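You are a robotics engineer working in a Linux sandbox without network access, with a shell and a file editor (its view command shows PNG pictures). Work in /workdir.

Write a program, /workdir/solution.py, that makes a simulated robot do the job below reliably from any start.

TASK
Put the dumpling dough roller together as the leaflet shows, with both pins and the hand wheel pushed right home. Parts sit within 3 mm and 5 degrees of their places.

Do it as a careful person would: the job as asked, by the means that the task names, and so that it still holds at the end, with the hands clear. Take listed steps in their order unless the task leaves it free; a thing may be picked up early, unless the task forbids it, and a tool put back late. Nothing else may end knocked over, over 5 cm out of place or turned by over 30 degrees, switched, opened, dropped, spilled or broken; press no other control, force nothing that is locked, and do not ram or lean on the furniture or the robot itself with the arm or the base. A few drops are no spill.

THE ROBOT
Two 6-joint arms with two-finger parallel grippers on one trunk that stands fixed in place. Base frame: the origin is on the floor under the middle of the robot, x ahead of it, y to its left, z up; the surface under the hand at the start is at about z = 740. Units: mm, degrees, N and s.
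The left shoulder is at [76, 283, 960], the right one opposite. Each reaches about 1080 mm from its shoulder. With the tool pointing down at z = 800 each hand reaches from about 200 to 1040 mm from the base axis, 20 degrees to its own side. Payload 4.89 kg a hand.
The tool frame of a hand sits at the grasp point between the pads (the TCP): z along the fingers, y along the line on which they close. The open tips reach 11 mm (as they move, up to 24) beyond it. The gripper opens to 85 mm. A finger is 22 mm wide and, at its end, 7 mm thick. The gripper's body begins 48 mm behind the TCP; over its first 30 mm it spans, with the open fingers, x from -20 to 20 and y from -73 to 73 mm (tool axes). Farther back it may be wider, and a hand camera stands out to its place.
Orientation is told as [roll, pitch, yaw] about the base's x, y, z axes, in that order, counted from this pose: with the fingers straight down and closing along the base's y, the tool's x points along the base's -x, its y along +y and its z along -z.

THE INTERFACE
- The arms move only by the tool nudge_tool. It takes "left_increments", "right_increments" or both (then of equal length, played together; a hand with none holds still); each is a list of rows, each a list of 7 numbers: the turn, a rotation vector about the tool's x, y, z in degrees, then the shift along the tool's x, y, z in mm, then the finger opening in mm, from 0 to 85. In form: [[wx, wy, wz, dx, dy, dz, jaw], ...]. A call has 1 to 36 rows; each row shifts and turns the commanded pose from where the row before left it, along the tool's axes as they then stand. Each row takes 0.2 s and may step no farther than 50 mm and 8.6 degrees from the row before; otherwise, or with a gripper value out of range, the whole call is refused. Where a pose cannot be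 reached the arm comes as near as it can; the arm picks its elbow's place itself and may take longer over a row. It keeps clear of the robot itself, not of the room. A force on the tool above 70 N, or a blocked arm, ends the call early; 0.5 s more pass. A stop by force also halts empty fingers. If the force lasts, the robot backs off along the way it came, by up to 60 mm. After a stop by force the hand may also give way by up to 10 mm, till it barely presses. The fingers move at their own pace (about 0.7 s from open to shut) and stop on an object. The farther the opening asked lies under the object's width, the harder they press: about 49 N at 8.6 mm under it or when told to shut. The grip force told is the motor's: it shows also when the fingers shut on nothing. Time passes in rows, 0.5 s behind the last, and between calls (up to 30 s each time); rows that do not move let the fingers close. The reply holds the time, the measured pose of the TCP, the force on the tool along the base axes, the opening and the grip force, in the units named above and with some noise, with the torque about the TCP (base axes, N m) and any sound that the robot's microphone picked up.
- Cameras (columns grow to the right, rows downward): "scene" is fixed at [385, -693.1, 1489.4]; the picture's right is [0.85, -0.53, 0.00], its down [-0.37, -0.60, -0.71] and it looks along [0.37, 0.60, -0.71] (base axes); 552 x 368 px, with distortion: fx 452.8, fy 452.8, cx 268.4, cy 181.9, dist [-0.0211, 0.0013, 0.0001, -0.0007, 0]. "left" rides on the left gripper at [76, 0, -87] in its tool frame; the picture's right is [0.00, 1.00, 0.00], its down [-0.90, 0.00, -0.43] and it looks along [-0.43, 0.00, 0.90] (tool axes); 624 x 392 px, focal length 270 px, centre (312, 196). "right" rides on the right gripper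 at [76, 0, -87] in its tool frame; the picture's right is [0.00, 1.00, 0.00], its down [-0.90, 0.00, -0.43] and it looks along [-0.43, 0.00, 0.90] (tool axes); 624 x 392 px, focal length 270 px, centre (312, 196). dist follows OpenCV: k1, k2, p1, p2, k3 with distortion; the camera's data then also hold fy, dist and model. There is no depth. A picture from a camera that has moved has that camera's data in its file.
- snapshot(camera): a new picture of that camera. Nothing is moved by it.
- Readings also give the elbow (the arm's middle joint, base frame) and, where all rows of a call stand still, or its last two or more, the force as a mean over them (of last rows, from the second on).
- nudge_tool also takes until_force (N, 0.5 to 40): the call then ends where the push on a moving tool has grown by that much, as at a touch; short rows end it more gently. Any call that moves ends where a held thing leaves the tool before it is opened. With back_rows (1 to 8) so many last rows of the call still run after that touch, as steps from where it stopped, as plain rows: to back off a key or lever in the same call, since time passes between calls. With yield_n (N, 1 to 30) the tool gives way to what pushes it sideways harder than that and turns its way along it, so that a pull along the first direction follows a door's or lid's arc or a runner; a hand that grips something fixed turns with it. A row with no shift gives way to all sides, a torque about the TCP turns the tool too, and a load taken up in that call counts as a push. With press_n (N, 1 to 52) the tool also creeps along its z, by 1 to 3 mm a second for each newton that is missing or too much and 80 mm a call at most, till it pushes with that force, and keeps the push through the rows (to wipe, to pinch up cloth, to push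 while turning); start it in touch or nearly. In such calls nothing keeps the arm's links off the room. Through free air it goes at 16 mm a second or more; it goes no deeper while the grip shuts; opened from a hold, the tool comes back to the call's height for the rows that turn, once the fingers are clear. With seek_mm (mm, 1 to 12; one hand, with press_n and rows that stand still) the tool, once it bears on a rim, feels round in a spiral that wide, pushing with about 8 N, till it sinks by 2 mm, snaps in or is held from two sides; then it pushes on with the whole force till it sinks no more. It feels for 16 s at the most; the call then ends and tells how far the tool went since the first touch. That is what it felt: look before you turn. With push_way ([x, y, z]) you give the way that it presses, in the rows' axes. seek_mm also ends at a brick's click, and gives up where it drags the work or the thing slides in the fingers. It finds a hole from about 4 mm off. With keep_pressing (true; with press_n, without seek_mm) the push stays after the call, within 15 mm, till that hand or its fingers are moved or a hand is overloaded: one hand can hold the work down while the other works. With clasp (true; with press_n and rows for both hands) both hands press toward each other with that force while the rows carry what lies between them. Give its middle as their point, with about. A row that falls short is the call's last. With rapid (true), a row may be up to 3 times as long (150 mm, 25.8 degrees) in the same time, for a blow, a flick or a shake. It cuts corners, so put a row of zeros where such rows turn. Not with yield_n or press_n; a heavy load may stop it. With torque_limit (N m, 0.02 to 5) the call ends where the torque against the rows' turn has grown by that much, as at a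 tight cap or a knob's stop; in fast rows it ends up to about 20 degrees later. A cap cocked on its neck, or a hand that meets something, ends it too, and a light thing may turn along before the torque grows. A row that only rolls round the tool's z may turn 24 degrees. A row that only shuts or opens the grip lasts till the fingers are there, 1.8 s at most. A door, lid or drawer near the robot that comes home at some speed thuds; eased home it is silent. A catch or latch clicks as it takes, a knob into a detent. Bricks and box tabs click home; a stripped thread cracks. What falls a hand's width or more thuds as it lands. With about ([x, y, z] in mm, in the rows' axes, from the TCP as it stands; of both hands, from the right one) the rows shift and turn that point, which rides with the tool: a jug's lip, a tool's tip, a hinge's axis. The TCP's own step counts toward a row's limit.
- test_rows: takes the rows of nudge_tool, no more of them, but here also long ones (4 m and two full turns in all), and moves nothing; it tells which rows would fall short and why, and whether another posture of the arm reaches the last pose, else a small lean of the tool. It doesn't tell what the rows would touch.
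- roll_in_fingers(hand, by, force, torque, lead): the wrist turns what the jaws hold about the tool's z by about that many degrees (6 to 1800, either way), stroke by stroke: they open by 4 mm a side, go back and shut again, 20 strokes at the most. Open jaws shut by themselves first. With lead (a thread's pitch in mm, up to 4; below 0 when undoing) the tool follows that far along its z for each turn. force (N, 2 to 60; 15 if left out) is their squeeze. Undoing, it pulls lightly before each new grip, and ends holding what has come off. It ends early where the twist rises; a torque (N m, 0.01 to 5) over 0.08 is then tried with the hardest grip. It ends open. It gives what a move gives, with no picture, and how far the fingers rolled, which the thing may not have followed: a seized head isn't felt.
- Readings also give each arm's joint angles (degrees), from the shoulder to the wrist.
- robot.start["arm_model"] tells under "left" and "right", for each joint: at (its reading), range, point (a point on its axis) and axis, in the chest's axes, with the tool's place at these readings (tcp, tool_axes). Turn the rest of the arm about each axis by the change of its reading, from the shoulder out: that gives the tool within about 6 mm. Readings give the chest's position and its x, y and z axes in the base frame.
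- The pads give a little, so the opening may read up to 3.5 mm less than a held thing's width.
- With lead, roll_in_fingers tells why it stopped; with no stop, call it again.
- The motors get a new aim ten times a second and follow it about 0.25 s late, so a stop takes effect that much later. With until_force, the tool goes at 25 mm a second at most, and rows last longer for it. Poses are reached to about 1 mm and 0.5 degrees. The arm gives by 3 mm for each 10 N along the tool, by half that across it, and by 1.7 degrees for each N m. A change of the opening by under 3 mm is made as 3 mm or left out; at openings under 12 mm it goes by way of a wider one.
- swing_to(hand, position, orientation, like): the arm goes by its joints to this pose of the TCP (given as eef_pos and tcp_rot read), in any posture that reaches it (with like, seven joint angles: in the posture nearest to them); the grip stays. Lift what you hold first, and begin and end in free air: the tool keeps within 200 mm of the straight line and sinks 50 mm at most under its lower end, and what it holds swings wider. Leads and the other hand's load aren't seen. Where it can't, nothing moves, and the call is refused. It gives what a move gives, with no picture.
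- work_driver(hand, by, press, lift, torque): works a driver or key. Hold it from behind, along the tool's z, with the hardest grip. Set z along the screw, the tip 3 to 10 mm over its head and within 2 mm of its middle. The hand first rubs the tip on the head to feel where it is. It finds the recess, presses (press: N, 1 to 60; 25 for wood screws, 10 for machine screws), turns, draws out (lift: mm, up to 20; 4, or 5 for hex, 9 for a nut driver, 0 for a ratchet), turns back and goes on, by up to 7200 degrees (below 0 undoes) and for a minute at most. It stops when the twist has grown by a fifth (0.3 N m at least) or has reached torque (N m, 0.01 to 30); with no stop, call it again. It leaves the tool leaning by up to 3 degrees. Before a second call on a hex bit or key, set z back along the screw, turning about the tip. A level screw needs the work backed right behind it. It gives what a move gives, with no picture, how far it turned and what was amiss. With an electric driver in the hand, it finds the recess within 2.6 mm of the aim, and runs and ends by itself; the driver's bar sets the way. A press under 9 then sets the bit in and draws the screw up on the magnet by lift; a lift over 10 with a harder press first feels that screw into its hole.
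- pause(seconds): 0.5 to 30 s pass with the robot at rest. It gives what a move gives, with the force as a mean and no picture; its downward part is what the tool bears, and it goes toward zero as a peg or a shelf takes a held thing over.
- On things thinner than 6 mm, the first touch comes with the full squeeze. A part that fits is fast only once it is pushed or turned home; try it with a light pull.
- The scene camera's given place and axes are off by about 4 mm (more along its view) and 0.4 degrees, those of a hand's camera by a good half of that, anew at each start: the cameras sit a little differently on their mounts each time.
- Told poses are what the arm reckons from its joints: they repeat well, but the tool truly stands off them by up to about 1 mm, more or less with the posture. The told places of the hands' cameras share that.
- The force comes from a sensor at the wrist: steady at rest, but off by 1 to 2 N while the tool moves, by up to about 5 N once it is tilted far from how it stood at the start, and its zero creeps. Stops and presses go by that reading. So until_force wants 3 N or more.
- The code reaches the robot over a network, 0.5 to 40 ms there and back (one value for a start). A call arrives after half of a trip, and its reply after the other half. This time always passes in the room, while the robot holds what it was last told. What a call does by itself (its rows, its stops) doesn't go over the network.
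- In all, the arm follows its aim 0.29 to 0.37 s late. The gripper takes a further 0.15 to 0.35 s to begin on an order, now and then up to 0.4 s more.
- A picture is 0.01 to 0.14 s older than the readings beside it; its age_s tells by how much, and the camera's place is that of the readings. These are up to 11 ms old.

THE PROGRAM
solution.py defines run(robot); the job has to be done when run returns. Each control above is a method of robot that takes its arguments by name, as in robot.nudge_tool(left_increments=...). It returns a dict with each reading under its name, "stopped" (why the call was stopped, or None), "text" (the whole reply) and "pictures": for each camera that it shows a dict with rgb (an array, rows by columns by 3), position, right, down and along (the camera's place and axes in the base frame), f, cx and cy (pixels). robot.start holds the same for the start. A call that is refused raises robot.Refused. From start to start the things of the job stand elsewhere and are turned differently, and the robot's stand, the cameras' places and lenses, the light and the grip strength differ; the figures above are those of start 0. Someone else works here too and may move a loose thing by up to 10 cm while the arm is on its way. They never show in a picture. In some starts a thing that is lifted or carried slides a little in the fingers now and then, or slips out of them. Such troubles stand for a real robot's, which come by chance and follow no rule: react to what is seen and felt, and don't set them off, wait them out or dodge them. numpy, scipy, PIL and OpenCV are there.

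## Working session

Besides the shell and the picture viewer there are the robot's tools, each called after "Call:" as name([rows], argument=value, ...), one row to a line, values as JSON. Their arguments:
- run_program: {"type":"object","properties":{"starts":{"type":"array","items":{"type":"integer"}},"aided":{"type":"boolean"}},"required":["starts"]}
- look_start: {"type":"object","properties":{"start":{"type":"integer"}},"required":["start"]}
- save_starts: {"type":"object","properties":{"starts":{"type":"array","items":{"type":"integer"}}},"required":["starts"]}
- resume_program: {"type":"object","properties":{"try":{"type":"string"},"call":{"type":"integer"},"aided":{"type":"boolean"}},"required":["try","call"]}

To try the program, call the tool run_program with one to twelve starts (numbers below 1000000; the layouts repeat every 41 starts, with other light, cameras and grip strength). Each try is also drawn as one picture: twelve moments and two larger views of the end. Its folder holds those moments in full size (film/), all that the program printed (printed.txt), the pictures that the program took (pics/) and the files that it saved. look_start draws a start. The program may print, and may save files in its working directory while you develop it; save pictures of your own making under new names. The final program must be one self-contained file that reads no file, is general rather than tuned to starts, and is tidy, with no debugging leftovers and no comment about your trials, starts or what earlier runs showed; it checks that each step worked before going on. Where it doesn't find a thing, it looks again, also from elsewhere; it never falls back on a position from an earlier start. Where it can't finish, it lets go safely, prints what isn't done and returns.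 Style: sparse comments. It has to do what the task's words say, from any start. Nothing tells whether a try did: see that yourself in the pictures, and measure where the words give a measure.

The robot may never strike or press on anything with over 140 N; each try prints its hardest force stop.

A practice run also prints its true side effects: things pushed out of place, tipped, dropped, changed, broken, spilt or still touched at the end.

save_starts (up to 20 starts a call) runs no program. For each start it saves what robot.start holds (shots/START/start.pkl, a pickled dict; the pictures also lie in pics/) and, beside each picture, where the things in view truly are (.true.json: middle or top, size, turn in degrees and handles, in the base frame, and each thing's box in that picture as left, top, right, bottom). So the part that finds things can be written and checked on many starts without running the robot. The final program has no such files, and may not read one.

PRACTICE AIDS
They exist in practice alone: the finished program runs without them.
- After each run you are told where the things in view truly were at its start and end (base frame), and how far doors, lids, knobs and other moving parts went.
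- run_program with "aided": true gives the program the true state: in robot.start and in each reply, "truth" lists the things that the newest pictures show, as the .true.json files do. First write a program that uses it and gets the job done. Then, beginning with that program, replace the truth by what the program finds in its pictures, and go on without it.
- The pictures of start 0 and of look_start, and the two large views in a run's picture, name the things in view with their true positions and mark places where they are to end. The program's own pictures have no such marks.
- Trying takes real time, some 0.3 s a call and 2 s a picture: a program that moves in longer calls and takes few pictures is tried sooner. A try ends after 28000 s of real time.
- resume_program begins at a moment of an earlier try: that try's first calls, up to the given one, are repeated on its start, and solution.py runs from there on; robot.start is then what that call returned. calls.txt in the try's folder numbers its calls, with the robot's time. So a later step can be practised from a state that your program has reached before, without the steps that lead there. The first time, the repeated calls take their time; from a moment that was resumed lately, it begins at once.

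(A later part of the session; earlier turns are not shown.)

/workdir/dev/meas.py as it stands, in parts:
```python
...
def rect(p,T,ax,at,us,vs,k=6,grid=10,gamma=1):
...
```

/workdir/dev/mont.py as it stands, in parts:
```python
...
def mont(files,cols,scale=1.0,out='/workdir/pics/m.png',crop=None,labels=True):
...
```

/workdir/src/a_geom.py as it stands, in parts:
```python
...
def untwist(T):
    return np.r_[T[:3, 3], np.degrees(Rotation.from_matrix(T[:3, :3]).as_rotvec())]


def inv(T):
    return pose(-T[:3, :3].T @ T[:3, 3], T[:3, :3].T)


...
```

```bash
cd /workdir; cat dev/base0.py dev/meas.py dev/mont.py dev/bundle.py dev/shapefit.py dev/tab.py
```

```text
import numpy as np, pickle, time, os
from scipy.spatial.transform import Rotation as Rot
R0=np.diag([-1.,1,-1])
def rpy2R(r): return Rot.from_euler('xyz',r,degrees=True).as_matrix()@R0
def R2rpy(R): return Rot.from_matrix(R@R0).as_euler('xyz',degrees=True)
class Bot:
    def __init__(s,robot):
        s.r=robot; s.last=robot.start; s.jaw={'left':85,'right':85}; s.n=0
    def pose(s,h): return np.array(s.last[h+'_eef_pos'],float),rpy2R(s.last[h+'_tcp_rot'])
    def rows(s,h,p,R,jaw=None,step=40,ang=7.5,start=None):
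        p0,Ra=start or s.pose(h)
        jaw=s.jaw[h] if jaw is None else jaw
        rv=Rot.from_matrix(Ra.T@R).as_rotvec()
        n=int(max(1,np.ceil(np.linalg.norm(p-p0)/step),np.ceil(np.degrees(np.linalg.norm(rv))/ang)))
        out=[];Rc=Ra
        for i in range(n):
            out.append([*np.degrees(rv/n),*(Rc.T@(p-p0)/n),jaw]); Rc=Rc@Rot.from_rotvec(rv/n).as_matrix()
        return [[float(x) for x in r] for r in out]
    def move(s,h,p,R=None,jaw=None,step=40,ang=7.5,**kw):
        p=np.array(p,float)
        if R is None: R=s.pose(h)[1]
        rows=s.rows(h,p,R,jaw,step,ang)
        if jaw is not None: s.jaw[h]=jaw
        for i in range(0,len(rows),36):
            s.last=s.r.nudge_tool(**{h+'_increments':rows[i:i+36]},**kw)
            if s.last['stopped']: print('stopped',s.last['stopped']); break
        q,Q=s.pose(h)
        print('move',h,p.round(1),'err',(q-p).round(1),np.degrees(Rot.from_matrix(R.T@Q).as_rotvec()).round(1),s.last[h+'_wrist_force'],s.last[h+'_joint angles'])
        return s.last
    def snap(s,c,name=None):
        r=s.r.snapshot(camera=c)
        s.n+=1
        pickle.dump(r,open(f'{name or "snap%03d"%s.n}.pkl','wb'))
        return r
def lookat(campos,target,roll=0):
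    # tool pose with the camera at campos looking at target, picture's right horizontal
    campos=np.array(campos,float); a=np.array(target,float)-campos; a/=np.linalg.norm(a)
    r=np.cross([0,0,1.],a); r/=np.linalg.norm(r); d=np.cross(a,r)
    C=np.array([r,d,a]).T
    T=np.array([[0,1,0],[-.9026,0,-.4305],[-.4305,0,.9026]]).T
    R=C@np.linalg.inv(T); R=Rot.from_matrix(R).as_matrix()
    return campos-R@[76,0,-87],R
def view(t,yaw,el,d):
    # line of sight with that heading and depression; target 8 deg above the picture's middle
    a,e=np.radians([yaw,el]); c=np.array(t,float)-d*np.array([np.cos(a)*np.cos(e),np.sin(a)*np.cos(e),-np.sin(e)])
    R=rpy2R([0,-(90-el-17.5),yaw])
    return c-R@[76,0,-87],R
def tour(b,h,views,zs=930):
    for v in views:
        p,R=view(*v); q,Q=b.pose(h)
        r1=b.rows(h,np.array([q[0],q[1],max(zs,q[2])]),Q)
        mid=(np.array([p[0],p[1],max(zs,p[2])]),R)
        yaw0=R2rpy(Q)[2]; 
        Rm=rpy2R([0,0,(yaw0+v[1])/2]); pm=(mid[0]+[q[0],q[1],max(zs,q[2])])/2
        r2=b.rows(h,pm,Rm,start=(np.array([q[0],q[1],max(zs,q[2])]),Q))+b.rows(h,*mid,start=(pm,Rm))
        rows=r1+r2+b.rows(h,p,R,start=mid)
        for i in range(0,len(rows),36): b.last=b.r.nudge_tool(**{h+'_increments':rows[i:i+36]})
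        if b.last['stopped'] or np.linalg.norm(b.pose(h)[0]-p)>3: print(v,b.last['stopped'],(b.pose(h)[0]-p).round())
        b.r.pause(seconds=0.5)
        b.snap(h)
    q,Q=b.pose(h); b.move(h,[q[0],q[1],1050],Q)
import pickle,glob,sys,numpy as np,cv2
np.set_printoptions(precision=2,suppress=True,linewidth=170)
exec(open('/workdir/src/a_geom.py').read())
def loadpics(run):
    out=[]
    for f in sorted(glob.glob(f'/workdir/runs/{run}/snap*.pkl')):
        r=pickle.load(open(f,'rb')); (h,p),=r['pictures'].items()
        p['hand']=h; p['T']=pose(p['position'],Rotation.from_matrix(np.array([p['right'],p['down'],p['along']]).T).as_matrix()); out.append(p)
    return out
def proj(p,P,T=None):
    c=apply(inv(p['T'] if T is None else T),P); return c[...,:2]/c[...,2:]*p['f']+[p['cx']-.5,p['cy']-.5]
def rect(p,T,ax,at,us,vs,k=6,grid=10,gamma=1):
    a,b=np.meshgrid(np.arange(us[0],us[1],1/k),np.arange(vs[1],vs[0],-1/k))
    P=np.insert(np.stack([a,b],-1),ax,at,axis=2)
    uv=proj(p,apply(T,P)).astype('f')
    im=cv2.remap((255*(p['rgb'][...,::-1]/255.)**gamma).astype(np.uint8),uv[...,0],uv[...,1],cv2.INTER_CUBIC)
    for g in range(int(np.ceil(us[0]/grid))*grid,us[1],grid):
        x=int((g-us[0])*k); cv2.putText(im,str(g),(x+1,10),0,.35,(0,255,255)); im[::4,x]=(255,0,255)
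    for g in range(int(np.ceil(vs[0]/grid))*grid+grid*(vs[0]%grid==0),vs[1],grid):
        y=int((vs[1]-g)*k); cv2.putText(im,str(g),(0,y-1),0,.35,(0,255,255)); im[y,::4]=(255,0,255)
    return im
sys.path.insert(0,'/workdir/dev')
from mont import mont
import sys,cv2,numpy as np
def mont(files,cols,scale=1.0,out='/workdir/pics/m.png',crop=None,labels=True):
    ims=[]
    for f in files:
        im=cv2.imread(f) if isinstance(f,str) else f
        if crop: im=im[crop[1]:crop[3],crop[0]:crop[2]]
        im=cv2.resize(im,None,fx=scale,fy=scale,interpolation=cv2.INTER_CUBIC if scale>1 else cv2.INTER_AREA)
        if labels and isinstance(f,str): cv2.putText(im,f[-28:],(3,12),0,0.4,(0,255,255),1)
        ims.append(im)
    h=max(i.shape[0] for i in ims); w=max(i.shape[1] for i in ims)
    rows=(len(ims)+cols-1)//cols
    M=np.zeros((rows*h,cols*w,3),np.uint8)
    for k,i in enumerate(ims): M[k//cols*h:k//cols*h+i.shape[0],k%cols*w:k%cols*w+i.shape[1]]=i
    cv2.imwrite(out,M)
if __name__=='__main__':
    a=sys.argv[1:]
    crop=None
    if a[2].startswith('crop='): crop=[int(x) for x in a.pop(2)[5:].split(',')]
    mont(a[2:],int(a[0]),float(a[1]),crop=crop)
exec(open('/workdir/dev/meas.py').read())
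exec(open('/workdir/src/b_models.py').read())
def grads(p):
    if 'gx' not in p:
        im=np.sqrt(p['rgb'].astype('f')+4)*16
        p['gx']=cv2.Scharr(im,-1,1,0)/32; p['gy']=cv2.Scharr(im,-1,0,1)/32
def measure(p,T,P,tan,reach):
    grads(p)
    uv=proj(p,P,T); d=unit(proj(p,P+0.1*tan,T)-uv); n=np.c_[-d[:,1],d[:,0]]
    s=np.arange(-reach-1,reach+1.01,0.5)
    q=(uv[:,None]+s[None,:,None]*n[:,None]).astype('f')
    gx=cv2.remap(p['gx'],q[...,0],q[...,1],cv2.INTER_CUBIC); gy=cv2.remap(p['gy'],q[...,0],q[...,1],cv2.INTER_CUBIC)
    a=np.linalg.norm(gx*n[:,0,None,None]+gy*n[:,1,None,None],axis=2); b=np.linalg.norm(gx*d[:,0,None,None]+gy*d[:,1,None,None],axis=2)
    pk=(a[:,1:-1]>=a[:,:-2])&(a[:,1:-1]>a[:,2:])&(a[:,1:-1]>2*b[:,1:-1])
    sc=pk*a[:,1:-1]*np.exp(-0.5*(s[1:-1]/(reach*.6))**2); k=sc.argmax(1)+1; i=np.arange(len(k))
    l,m,r=a[i,k-1],a[i,k],a[i,k+1]
    off=s[k]+0.25*(l-r)/np.minimum(l-2*m+r,-1e-6)
    w=np.clip((m-4)/10,0,1)*(sc.max(1)>0)
    g=np.stack([((proj(p,P+0.01*e,T)-uv)*n).sum(1)*100 for e in np.eye(3)],1)
    return off,w,g,uv,n
def bundle(P,objs,reaches,picsig=(0.3,0.05),verbose=True,cal=None):
    cal=cal or {'left':np.eye(4),'right':np.eye(4)}; per=[np.eye(4) for p in P]
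    no=len(objs); N=6*(no+2+len(P))
    for reach in reaches:
        H=np.zeros((N,N)); b=np.zeros(N); rec=[]
        for j,p in enumerate(P):
            T=p['T']@cal[p['hand']]@per[j]; eye=T[:3,3]; p['Tc']=T
            for i,o in enumerate(objs):
                S=SHAPES[o[0]]; idx=S.edges_seen(apply(inv(o[1]),eye)); W=apply(o[1],S.points[idx])
                uv=proj(p,W,T); z=apply(inv(T),W)[:,2]
                ok=(z>40)&(z<330)&(uv[:,0]>8)&(uv[:,0]<616)&(uv[:,1]>8)&((uv[:,1]<228)|((abs(uv[:,0]-312)<88)&(uv[:,1]<360)))
                for o2 in objs:
                    if o2 is not o and ok.any(): ok[ok]=~SHAPES[o2[0]].hides(apply(inv(o2[1]),eye),apply(inv(o2[1]),W[ok]))
                if ok.sum()<10: continue
                idx=idx[ok]; W=W[ok]
                off,w,g,uv,n=measure(p,T,W,S.tangents[idx]@o[1][:3,:3].T,reach)
                w=w/(1+(off/max(reach/3,0.5))**2)**2/0.5**2/3
                J=np.zeros((len(W),N)); gl=g@o[1][:3,:3]; J[:,6*i:6*i+6]=np.c_[gl,np.radians(np.cross(S.points[idx],gl))]
                gc=g@T[:3,:3]; Jc=-np.c_[gc,np.radians(np.cross(apply(inv(T),W),gc))]
                k=no+(p['hand']=='right'); J[:,6*k:6*k+6]=Jc; k=no+2+j; J[:,6*k:6*k+6]=Jc
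                H+=J.T@(J*w[:,None]); b+=J.T@(w*off); rec.append((j,i,idx,off,w,gl,uv,n))
        def prior(k,cur,sig):
            s=1/np.array(sig,float)**2; H[6*k:6*k+6,6*k:6*k+6]+=np.diag(s); b[6*k:6*k+6]-=s*cur
        for i,o in enumerate(objs): prior(i,untwist(inv(o[2])@o[1]),o[3])
        for k,h in enumerate(HANDS): prior(no+k,untwist(cal[h]),[3]*3+[.3]*3)
        for j in range(len(P)): prior(no+2+j,untwist(per[j]),[picsig[0]]*3+[picsig[1]]*3)
        x=np.linalg.solve(H,b).reshape(-1,6)
        for i,o in enumerate(objs): o[1]=o[1]@twist(x[i])
        for k,h in enumerate(HANDS): cal[h]=cal[h]@twist(x[no+k])
        for j in range(len(P)): per[j]=per[j]@twist(x[no+2+j])
    if verbose:
        for h in HANDS: print(h,untwist(cal[h]))
        for o in objs: print(o[0],untwist(o[1]))
        print('per',np.std([untwist(q) for q in per],0))
    return cal,per,rec
def report(rec,objs,kind):
    S=SHAPES[kind]; rows=[]; keys={}
    rad={'square':0,'plain':0,'pin':1,'wheel':0}.get(kind)
    for j,i,idx,off,w,gl,uv,n in rec:
        if objs[i][0]!=kind: continue
        for k,o,ww,g in zip(idx,off,w,gl):
            if ww<.05: continue
            p,t=S.points[k],S.tangents[k]; e={}
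            if rad is not None:
                r=p.copy(); r[rad]=0; tag=''
                if kind=='wheel' and np.linalg.norm(r+44*Z)<9: r=r+44*Z; tag='h'
                if abs(t[rad])<.01: e[('ax',round(p[rad],1))]=g[rad]
                e[('r'+tag,round(np.linalg.norm(r)*2)/2)]=g@unit(r)
            elif abs(t).max()>.99:
                for a in range(3):
                    if abs(t[a])<.2: e[('xyz'[a],round(abs(p[a]) if a<2 else p[a],1))]=g[a]*(np.sign(p[a]) if a<2 else 1)
            else:
                if kind=='frame' or abs(abs(p[1])-16)<.01:
                    c=np.array([56*np.sign(p[0]),p[1],135]) if kind=='frame' else np.array([0,p[1],3])
                    e[('hole r',0)]=g@unit(p-c); e[('hole z',0)]=g[2]; e[('hole x',0)]=g[0]*(np.sign(p[0]) if kind=='frame' else 1)
            for kk in e: keys.setdefault(kk,len(keys))
            rows.append((e,o,ww))
    A=np.zeros((len(rows),len(keys)))
    for r,(e,o,w) in enumerate(rows):
        for kk,v in e.items(): A[r,keys[kk]]=v
    o=np.array([r[1] for r in rows]); w=np.array([r[2] for r in rows])
    H=A.T@(A*w[:,None])+np.eye(len(keys)); x=np.linalg.solve(H,A.T@(w*o)); sd=np.sqrt(np.diag(np.linalg.inv(H)))
    print(kind,'; '.join(f'{k[0]} {k[1]:g}{x[i]:+.2f}' for k,i in sorted(keys.items()) if sd[i]<.25))
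def draw(P,rec,j,k=3,crop=None):
    im=cv2.resize(P[j]['rgb'][...,::-1],None,fx=k,fy=k,interpolation=cv2.INTER_CUBIC)
    for jj,i,idx,off,w,gl,uv,n in rec:
        if jj==j:
            for u,ww in zip(uv,w): cv2.circle(im,tuple(((u+.5)*k*8-4).astype(int)),8,(0,255,0) if ww>.5 else (255,0,255),-1,cv2.LINE_AA,3)
    return im if crop is None else im[crop[1]*k:crop[3]*k,crop[0]*k:crop[2]*k]
def ob(kind,x,y,z,a,sig=(3,3,.3,.3,.3,2)):
    T=shift(x,y,z)@turn(Z,a); return [kind,T,T.copy(),sig]
def objs22():
    return [ob('frame',710,-66,740,-16),ob('low',527,315,755,-90),ob('tall',527,240,769,-90),ob('drilled',527,165,762,-90),ob('drilled',602,165,762,-90),ob('low',664,390,748,-65),ob('tall',600,315,769,133),
     ob('square',680,249,776,-90,(3,3,1,.5,.5,1)),ob('plain',760,249,776,-90,(3,3,1,.01,.5,1)),ob('pin',544,-421,767,-94,(3,3,1,1,.01,2)),ob('pin',540,-479,767,-94,(3,3,1,1,.01,2)),
     ob('tray',539,-316,759,-94),ob('yellow',649,-324,806,-94),ob('green',738,-331,806,-94),ob('wheel',724.5,-448,806,-94,(3,3,1,2,2,2)),ob('board',645,240,740,-90),ob('board',644,-389,740,-94)]
if __name__=='__main__':
    P=loadpics('009_start22'); objs=objs22()
    cal,per,rec=bundle(P,objs,[10,8,6,4,3,2.5,2.5,2.5])
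    for k in SHAPES: report(rec,objs,k)
    pickle.dump((P,objs,cal,per,rec),open('/workdir/dev/b22.pkl','wb'))
    mont([draw(P,rec,j,2,(130,0,500,280)) for j in [3,10,19,24,30,34]],3)
import os; os.environ['OMP_NUM_THREADS']='1'
exec(open('/workdir/dev/bundle.py').read().split("if __name__")[0])
P,objs,cal,per,rec=pickle.load(open('/workdir/dev/b22.pkl','rb'))
keys={}; D={}
def sample_keys(kind,p,t):
    rad={'square':0,'plain':0,'pin':1,'wheel':0}.get(kind); e={}
    E=np.eye(3); g='blk' if kind in('low','tall','drilled') else 'rol' if kind in('square','plain') else kind
    if rad is not None:
        r=p.copy(); r[rad]=0; tag=''
        if kind=='wheel' and np.linalg.norm(r+44*Z)<9: r=r+44*Z; tag='h'; e[(g,'handle z',0)]=Z
        sq=(kind=='square' and p[0]>76.01) or (kind=='wheel' and tag=='' and np.linalg.norm(r)<9)
        if abs(t[rad])<.01: e[(g,'ax',round(p[rad],1))]=E[rad]
        if sq:
            for a in (1,2):
                if abs(t[a])<.2: e[(g,'sq%d'%a,round(abs(p[a]),1))]=E[a]*np.sign(p[a])
        else: e[(g,'r'+tag,round(np.linalg.norm(r)))]=unit(r)
    elif (kind=='frame' and np.hypot(abs(p[0])-56,p[2]-135)<4.9) or (kind=='drilled' and np.hypot(p[0],p[2]-3)<4.9 and abs(abs(p[1])-16)<.01):
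        c=np.array([56*np.sign(p[0]),p[1],135]) if kind=='frame' else np.array([0,p[1],3])
        e[(g,'hole r',0)]=unit(p-c); e[(g,'hole z',0)]=Z
        if kind=='frame': e[(g,'hole x',0)]=X*np.sign(p[0])
    elif abs(t).max()>.98:
        for a in range(3):
            if abs(t[a])<.2 and not(kind=='tray' and abs(t[2])>.9): e[(g if a<2 else kind,'xyz'[a],round(abs(p[a]) if a<2 else p[a],1))]=E[a]*(np.sign(p[a]) if a<2 else 1)
    return e
for kind,S in SHAPES.items():
    D[kind]=[sample_keys(kind,p,t) for p,t in zip(S.points,S.tangents)]
    for e in D[kind]:
        for k in e: keys.setdefault(k,len(keys))
for kind in D:
    M=np.zeros((len(D[kind]),3,len(keys)),'f')
    for i,e in enumerate(D[kind]):
        for k,v in e.items(): M[i,:,keys[k]]=v
    D[kind]=M
no=len(objs); N0=6*(no+2+len(P)); N=N0+len(keys)+2; xs=np.zeros(len(keys)); df=np.zeros(2)
for reach in [4,4,3,3,3,2.5,2.5,2.5,2,2,2,2]:
    H=np.zeros((N,N)); b=np.zeros(N); res=[]; rec=[]
    for j,p in enumerate(P):
        hh=int(p['hand']=='right'); p['f']=270.5+df[hh]
        T=p['T']@cal[p['hand']]@per[j]; eye=T[:3,3]; p['Tc']=T
        for i,o in enumerate(objs):
            S=SHAPES[o[0]]; idx=S.edges_seen(apply(inv(o[1]),eye)); L=S.points[idx]+D[o[0]][idx]@xs; W=apply(o[1],L)
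            uv=proj(p,W,T); z=apply(inv(T),W)[:,2]
            ok=(z>40)&(z<330)&(uv[:,0]>8)&(uv[:,0]<616)&(uv[:,1]>8)&((uv[:,1]<228)|((abs(uv[:,0]-312)<88)&(uv[:,1]<360)))
            for o2 in objs:
                if o2 is not o and ok.any(): ok[ok]=~SHAPES[o2[0]].hides(apply(inv(o2[1]),eye),apply(inv(o2[1]),W[ok]))
            if ok.sum()<10: continue
            idx=idx[ok]; W=W[ok]; L=L[ok]
            off,w,g,uv,n=measure(p,T,W,S.tangents[idx]@o[1][:3,:3].T,reach)
            res.append(off[w>.9])
            w=w/(1+(off/max(reach/3,0.5))**2)/0.5**2/3
            J=np.zeros((len(W),N)); gl=g@o[1][:3,:3]; J[:,6*i:6*i+6]=np.c_[gl,np.radians(np.cross(L,gl))]
            gc=g@T[:3,:3]; Jc=-np.c_[gc,np.radians(np.cross(apply(inv(T),W),gc))]
            k=no+hh; J[:,6*k:6*k+6]=Jc; k=no+2+j; J[:,6*k:6*k+6]=Jc
            J[:,N0:-2]=np.einsum('ni,nik->nk',gl,D[o[0]][idx]); J[:,-2+hh]=((uv-[311.5,195.5])*n).sum(1)/270.5
            c=np.flatnonzero(J.any(0)); Jn=J[:,c]
            H[np.ix_(c,c)]+=Jn.T@(Jn*w[:,None]); b[c]+=Jn.T@(w*off); rec.append((j,i,idx,off,w,gl,uv,n))
    def prior(k,cur,sig):
        s=1/np.array(sig,float)**2; H[6*k:6*k+6,6*k:6*k+6]+=np.diag(s); b[6*k:6*k+6]-=s*cur
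    for i,o in enumerate(objs): prior(i,untwist(inv(o[2])@o[1]),o[3])
    for k,h in enumerate(HANDS): prior(no+k,untwist(cal[h]),[3]*3+[.3]*3)
    for j in range(len(P)): prior(no+2+j,untwist(per[j]),[.5]*3+[.07]*3)
    i=np.arange(N0,N); sg=np.r_[np.ones(len(keys))*.7,2,2]; H[i,i]+=1/sg**2; b[i]-=np.r_[xs,df]/sg**2
    x=np.linalg.solve(H,b); xs+=x[N0:-2]; df+=x[-2:]; x=x[:N0].reshape(-1,6)
    for i,o in enumerate(objs): o[1]=o[1]@twist(x[i])
    for k,h in enumerate(HANDS): cal[h]=cal[h]@twist(x[no+k])
    for j in range(len(P)): per[j]=per[j]@twist(x[no+2+j])
    print(reach,np.median(abs(np.concatenate(res))).round(3),df,end=' | ')
print()
for h in HANDS: print(h,untwist(cal[h]))
for o in objs: print(o[0],untwist(o[1]))
print('per',np.std([untwist(q) for q in per],0))
sd=np.sqrt(np.diag(np.linalg.inv(H)))[N0:]
for g,it in itertools.groupby(sorted(keys),lambda k:k[0]): print(g,'; '.join(f'{k[1]} {k[2]:g}{xs[keys[k]]+0:+.2f}' for k in it if sd[keys[k]]<.45))
pickle.dump((P,objs,cal,per,rec),open('/workdir/dev/b22b.pkl','wb'))
import json,sys,collections
D=collections.defaultdict(list)
for s in range(44):
    seen=[]
    for c in ['scene','left','right']:
        for t in json.load(open(f'shots/{s}/pics/000_{c}.true.json'))['things']:
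            k=(t['name'],tuple(t['centre']))
            if k in seen: continue
            seen.append(k)
            D[t['name']].append((s,t['centre'],t['size'],t['yaw'],t['tilt'],t['foot_top_z'],{a:b for a,b in t.items() if a not in('name','centre','size','yaw','tilt','foot_top_z','box')}))
for n in D:
    if len(sys.argv)>1 and not any(a in n for a in sys.argv[1:]): continue
    print(n)
    for r in D[n]: print('  ',*r)
print(list(D))
```

```bash
cd /workdir; ls shots/22 shots/22/pics; python3 -c "
import json
d=json.load(open('shots/22/pics/000_scene.true.json'))
print(json.dumps(d)[:5000])
"; ls runs/009_start22 | head -80; nproc; free -g; python3 -c "import cv2,scipy,numpy;print(cv2.__version__,scipy.__version__,numpy.__version__)"
```

```text
shots/22:
pics
start.pkl

shots/22/pics:
000_left.json
000_left.png
000_left.true.json
000_right.json
000_right.png
000_right.true.json
000_scene.json
000_scene.png
000_scene.true.json
{"time_s": 0.0, "things": [{"name": "dough roller frame", "centre": [710.0, -66.0, 813.0], "size": [140.0, 150.0, 147.0], "yaw": -16.0, "tilt": 0, "foot_top_z": [740.0, 887.0], "box": [268, 153, 313, 199]}, {"name": "low bearing block", "centre": [527.0, 315.0, 755.0], "size": [25.0, 42.0, 16.0], "yaw": -90.0, "tilt": 0, "foot_top_z": [747.0, 763.0], "box": [181, 141, 193, 153]}, {"name": "tall bearing block", "centre": [527.0, 240.0, 769.0], "size": [25.0, 42.0, 44.0], "yaw": -90.0, "tilt": 0, "foot_top_z": [747.0, 791.0], "box": [192, 148, 206, 163]}, {"name": "drilled bearing block", "centre": [527.0, 165.0, 762.0], "size": [25.0, 42.0, 30.0], "yaw": -90.0, "tilt": 0, "foot_top_z": [747.0, 777.0], "box": [205, 160, 218, 174]}, {"name": "locking pin", "centre": [544.0, -421.0, 767.0], "size": [24.0, 109.0, 24.0], "yaw": -94.0, "tilt": 0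, "foot_top_z": [755.0, 779.0], "box": [315, 251, 341, 273]}, {"name": "low bearing block", "centre": [664.0, 390.0, 748.0], "size": [25.0, 42.0, 16.0], "yaw": -65.0, "tilt": 0, "foot_top_z": [740.0, 756.0], "box": [196, 114, 206, 125]}, {"name": "tall bearing block", "centre": [600.0, 315.0, 769.0], "size": [25.0, 42.0, 44.0], "yaw": 133.0, "tilt": 0, "foot_top_z": [747.0, 791.0], "box": [196, 128, 204, 142]}, {"name": "drilled bearing block", "centre": [602.0, 165.0, 762.0], "size": [25.0, 42.0, 30.0], "yaw": -90.0, "tilt": 0, "foot_top_z": [747.0, 777.0], "box": [220, 149, 232, 163]}, {"name": "locking pin", "centre": [540.0, -479.0, 767.0], "size": [24.0, 109.0, 24.0], "yaw": -94.0, "tilt": 0, "foot_top_z": [755.0, 779.0], "box": [328, 263, 353, 285]}, {"name": "square-ended roller shaft", "centre": [680.0, 239.0, 776.0], "size": [182.0, 43.0, 43.0], "yaw": -90.0, "tilt": 0, "foot_top_z": [754.0, 797.0], "box": [208, 116, 233, 142]}, {"name": "plain roller shaft", "centre": [760.0, 254.0, 776.0], "size": [152.0, 43.0, 43.0], "yaw": -90.0, "tilt": 0, "foot_top_z": [754.0, 797.0], "box": [222, 106, 243, 125]}, {"name": "red hand wheel", "centre": [723.0, -469.0, 806.0], "size": [62.0, 119.0, 119.0], "yaw": -94.0, "tilt": 0, "foot_top_z": [747.0, 866.0], "box": [357, 214, 384, 245]}, {"name": "flour tray", "centre": [539.0, -316.0, 759.0], "size": [85.0, 58.0, 24.0], "yaw": -94.0, "tilt": 0, "foot_top_z": [747.0, 771.0], "box": [292, 230, 319, 257]}, {"name": "yellow guard plate", "centre": [649.0, -324.0, 806.0], "size": [100.0, 4.0, 118.0], "yaw": -94.0, "tilt": 0, "foot_top_z": [747.0, 865.0], "box": [317, 201, 341, 236]}, {"name": "green outlet plate", "centre": [738.0, -331.0, 806.0], "size": [100.0, 4.0, 118.0], "yaw": -94.0, "tilt": 0, "foot_top_z": [747.0, 865.0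], "box": [334, 187, 359, 222]}, {"name": "grey parts board", "centre": [645.0, 240.0, 758.0], "size": [250.0, 310.0, 37.0], "yaw": -90.0, "tilt": 0, "foot_top_z": [740.0, 777.0], "box": [172, 109, 246, 183]}]}
calls.txt
film
film.png
pics
printed.txt
snap001.pkl
snap002.pkl
snap003.pkl
snap004.pkl
snap005.pkl
snap006.pkl
snap007.pkl
snap008.pkl
snap009.pkl
snap010.pkl
snap011.pkl
snap012.pkl
snap013.pkl
snap014.pkl
snap015.pkl
snap016.pkl
snap017.pkl
snap018.pkl
snap019.pkl
snap020.pkl
snap021.pkl
snap022.pkl
snap023.pkl
snap024.pkl
snap025.pkl
snap026.pkl
snap027.pkl
snap028.pkl
snap029.pkl
snap030.pkl
snap031.pkl
snap032.pkl
snap033.pkl
snap034.pkl
snap035.pkl
snap036.pkl
snap037.pkl
snap038.pkl
snap039.pkl
solution.py
2
               total        used        free      shared  buff/cache   available
Mem:               3           0           3           0           0           3
Swap:              0           0           0
4.12.0 1.16.1 2.3.5
```

View /workdir/start0/pics/000_scene.png

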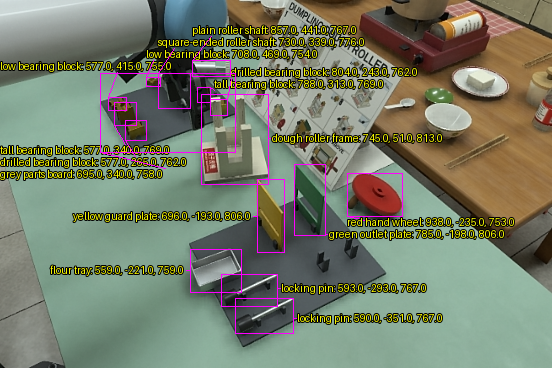

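```bash
cd /workdir; ls runs/009_start22/pics | head -50 | tr '\n' ' '; python3 dev/mont.py 3 0.85 $(ls runs/009_start22/pics/*left.png | sed -n '2,13p')
```

```text
000_left.json 000_left.png 000_right.json 000_right.png 000_scene.json 000_scene.png 005_left.json 005_left.png 009_left.json 009_left.png 012_left.json 012_left.png 016_left.json 016_left.png 020_left.json 020_left.png 023_left.json 023_left.png 027_left.json 027_left.png 031_left.json 031_left.png 035_left.json 035_left.png 038_left.json 038_left.png 042_left.json 042_left.png 046_left.json 046_left.png 049_left.json 049_left.png 053_left.json 053_left.png 057_left.json 057_left.png 061_left.json 061_left.png 064_left.json 064_left.png 068_left.json 068_left.png 071_left.json 071_left.png 078_right.json 078_right.png 081_right.json 081_right.png 085_right.json 085_right.png 
```

View /workdir/pics/m.png

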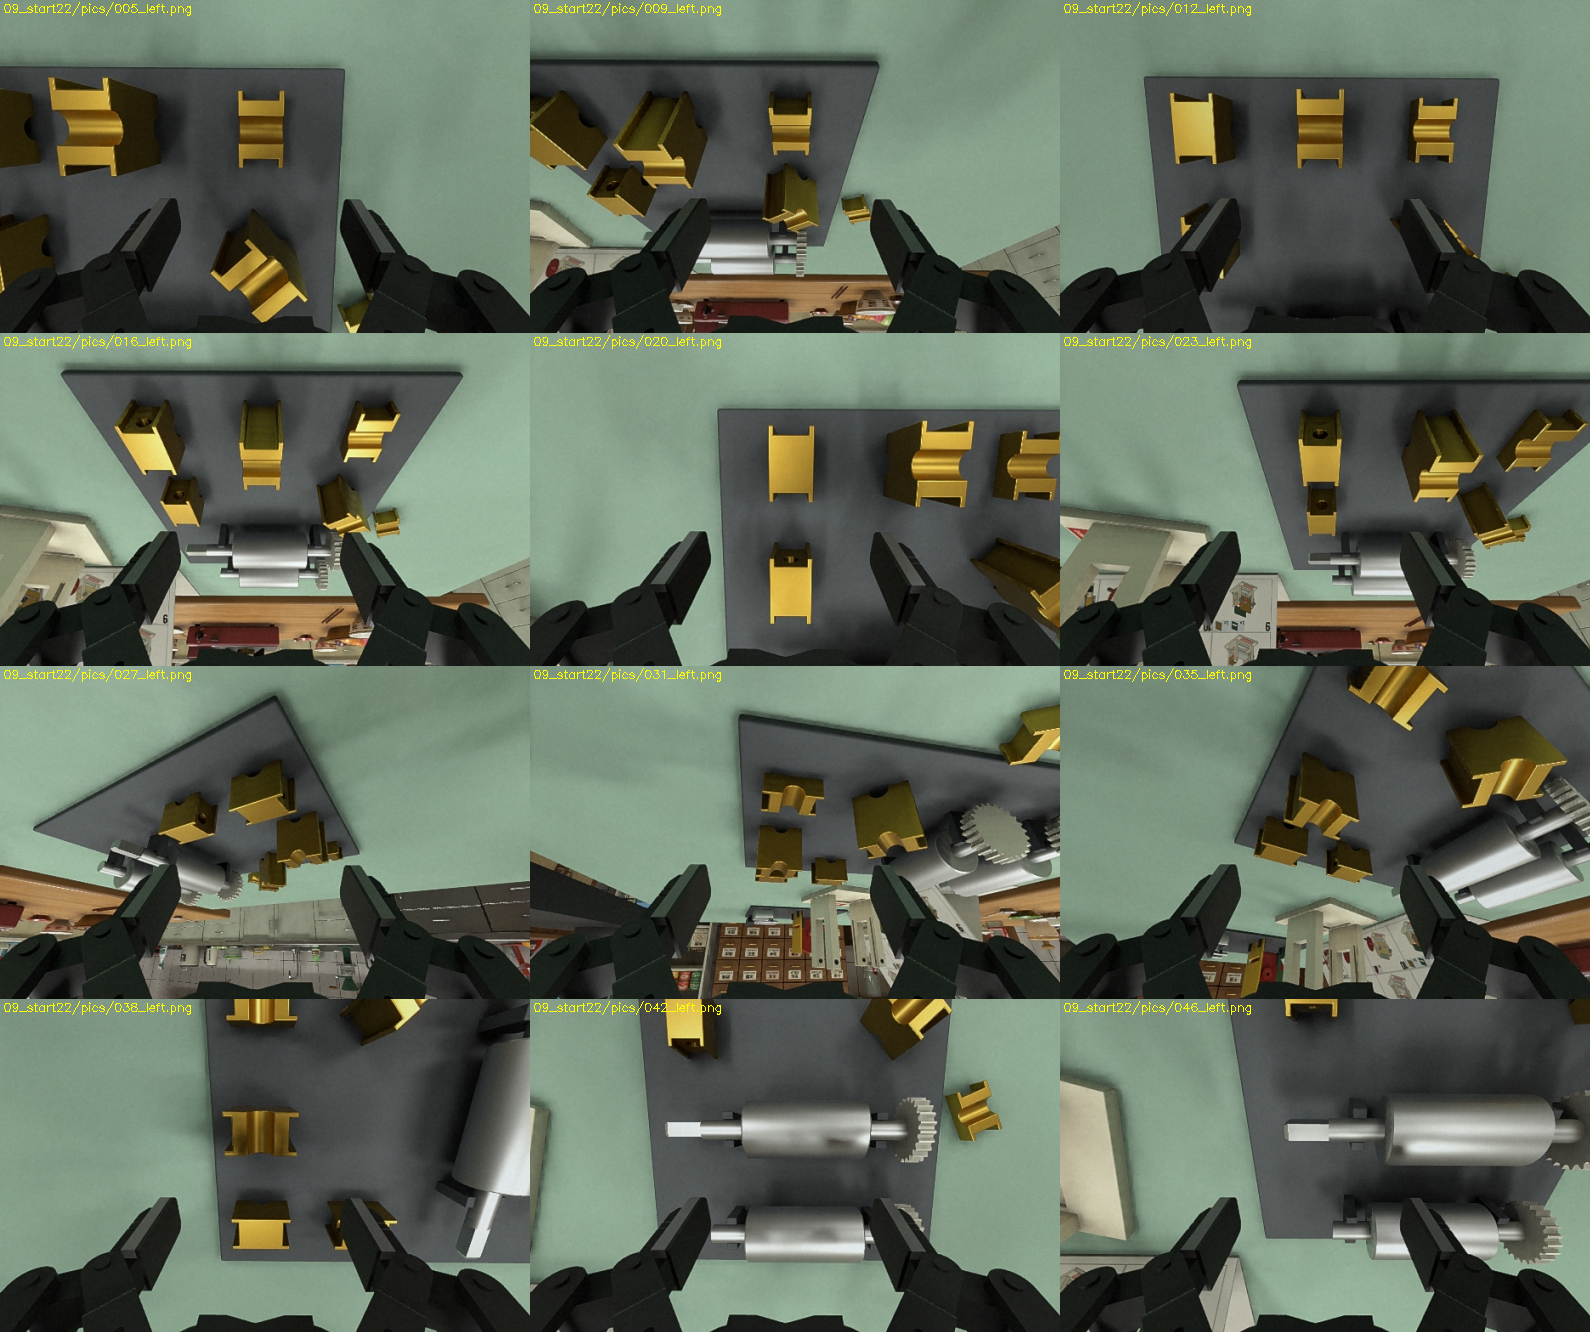

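```bash
cd /workdir; python3 dev/mont.py 4 0.7 $(ls runs/009_start22/pics/*right.png | sed -n '2,21p')
```

```text
(no output)
```

View /workdir/pics/m.png

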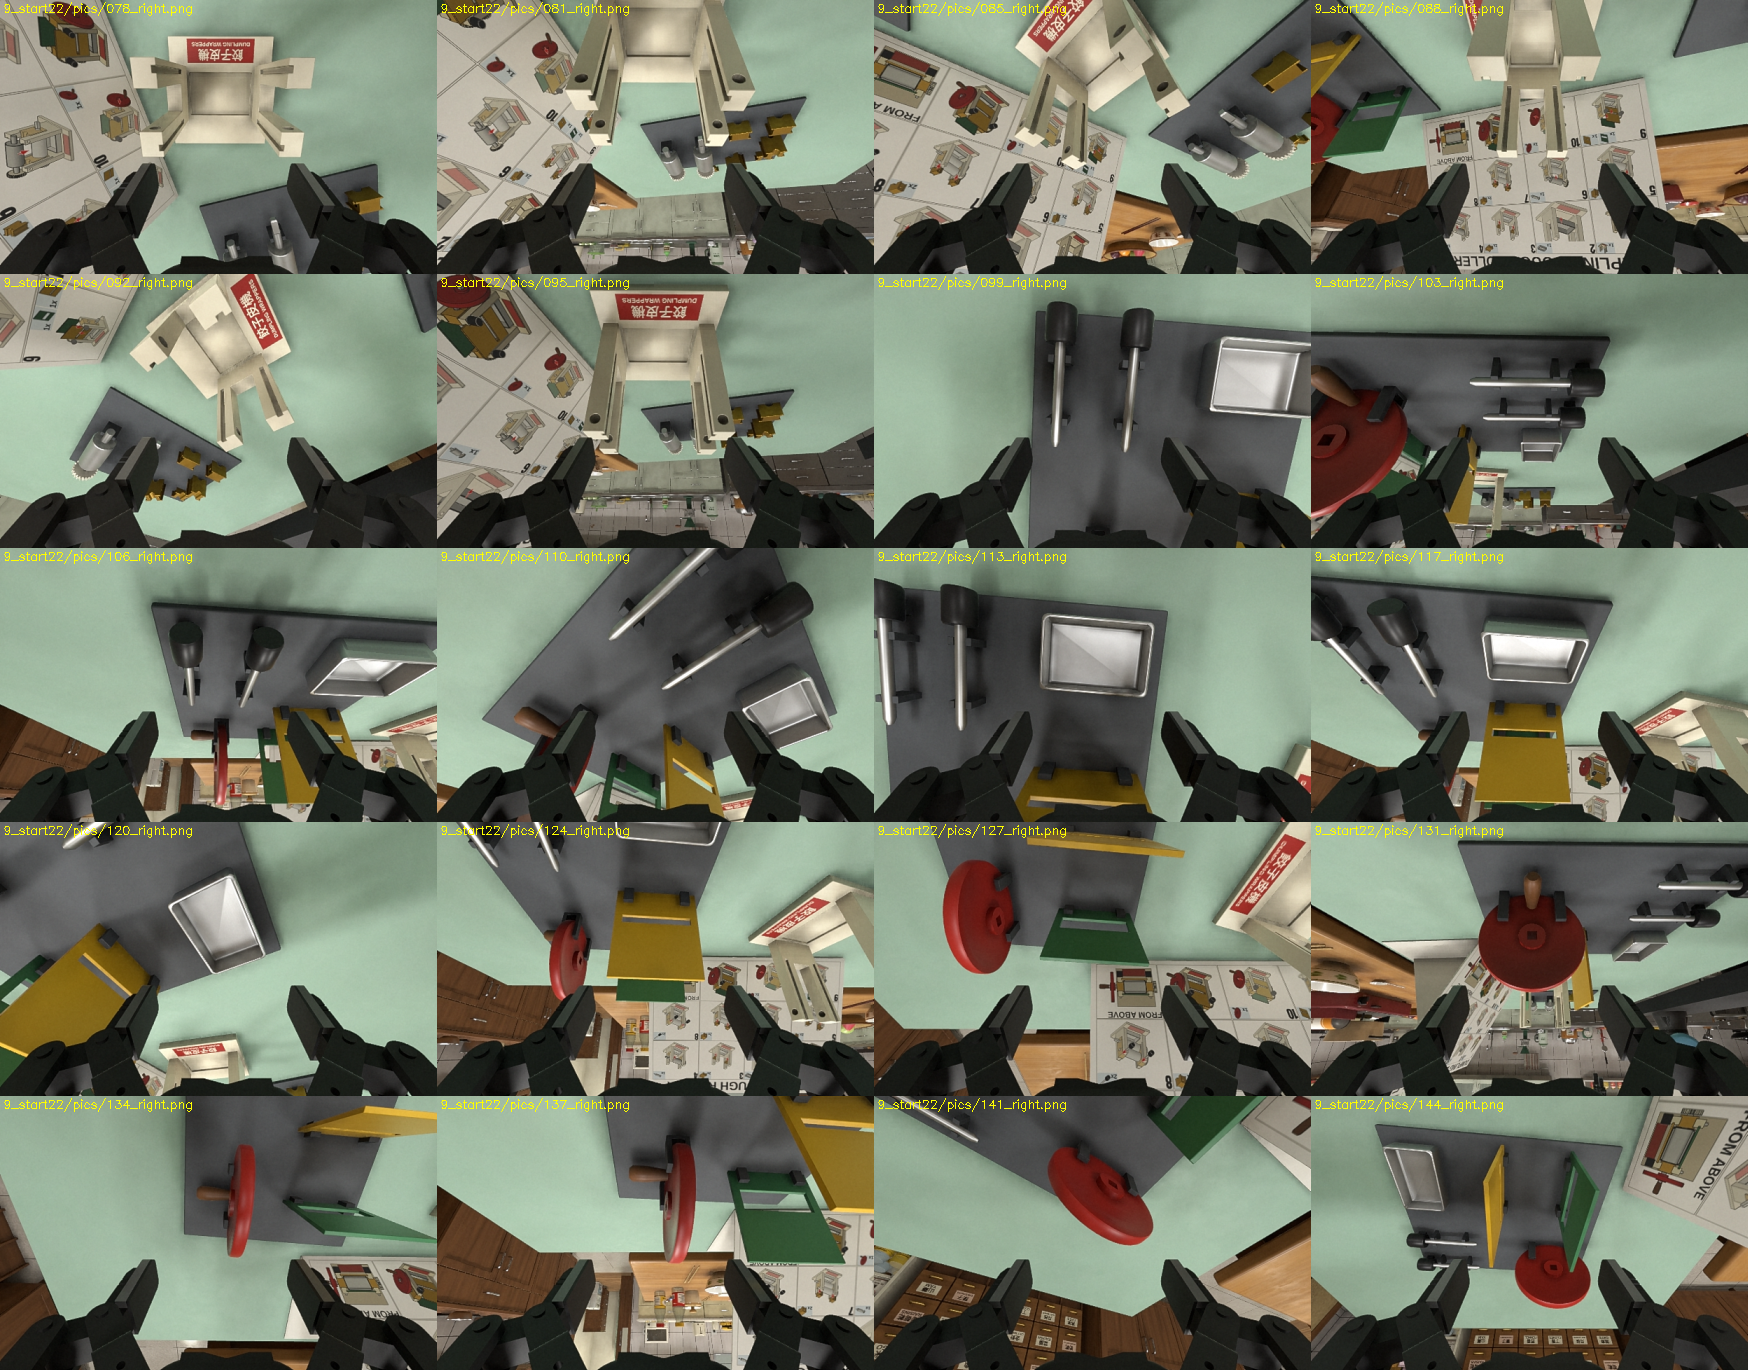

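```bash
cd /workdir; cat > /tmp/h.py <<'E'
exec(open('/workdir/dev/meas.py').read())
P,objs,cal,per,rec=pickle.load(open('/workdir/dev/b22b.pkl','rb'))
for p in P: p.pop('gx',0); p.pop('gy',0)
pickle.dump((P,objs,cal,per),open('/workdir/dev/b22s.pkl','wb'))
BL,BR=objs[-2][1],objs[-1][1]
for o in objs:
    B=BL if o[1][1,3]>0 else BR
    print(o[0],untwist(inv(B)@o[1]))
print(untwist(BL),untwist(BR))
def r(j,B,ax,at,us,vs,k=5): return rect(P[j],B,ax,at,us,vs,k,gamma=.5) if 0 else rect(dict(P[j],T=P[j]['Tc']),B,ax,at,us,vs,k,gamma=.5)
ims=[r(19+6,BR,2,27,(0,130),(-160,-30)), r(19+7,BR,0,90,(-160,-30),(0,60)), r(19+14,BR,0,66,(10,150),(0,130)), r(19+11,BR,1,-2,(-125,0),(0,130)), r(19+13,BR,0,50,(10,150),(0,130)), r(19+15,BR,2,45,(0,130),(10,150))]
mont(ims,3,0.85)
E
python3 /tmp/h.py; rm dev/b22.pkl dev/b22b.pkl
```

```text
frame [-328.18   40.59    0.63    0.07    0.04   78.47]
low [ -75.2  -117.99   14.42    0.25   -0.2    -0.11]
tall [  -0.1  -118.01   28.42   -0.11   -0.03   -0.09]
drilled [  75.1  -118.03   22.01   -0.2     0.07   -0.09]
drilled [ 75.07 -42.95  22.02   0.15   0.19   0.07]
low [-149.87   19.07    7.46   -0.13   -0.07   24.86]
tall [ -75.17  -44.92   28.43    0.08    0.09 -136.91]
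square [-8.71 35.19 35.61  0.42 -0.16 -0.04]
plain [ -8.58 115.32  35.59   0.07   0.01  -0.  ]
pin [ 40.7  -96.5   27.51   1.23   0.07  -0.8 ]
pin [ 98.87 -96.61  27.75   1.35   0.07  -0.83]
tray [ -64.46 -110.12   19.28   -0.22    0.23    0.04]
yellow [-65.03  -0.1   66.22   0.04   0.09  -0.01]
green [-64.96  89.98  66.26   0.     0.05  -0.05]
wheel [53.6  84.9  66.44  0.26  0.11 -0.04]
board [0. 0. 0. 0. 0. 0.]
board [0. 0. 0. 0. 0. 0.]
[644.67 240.74 740.14   0.     0.12 -90.  ] [ 643.17 -389.68  739.82   -0.12    0.02  -94.5 ]
```

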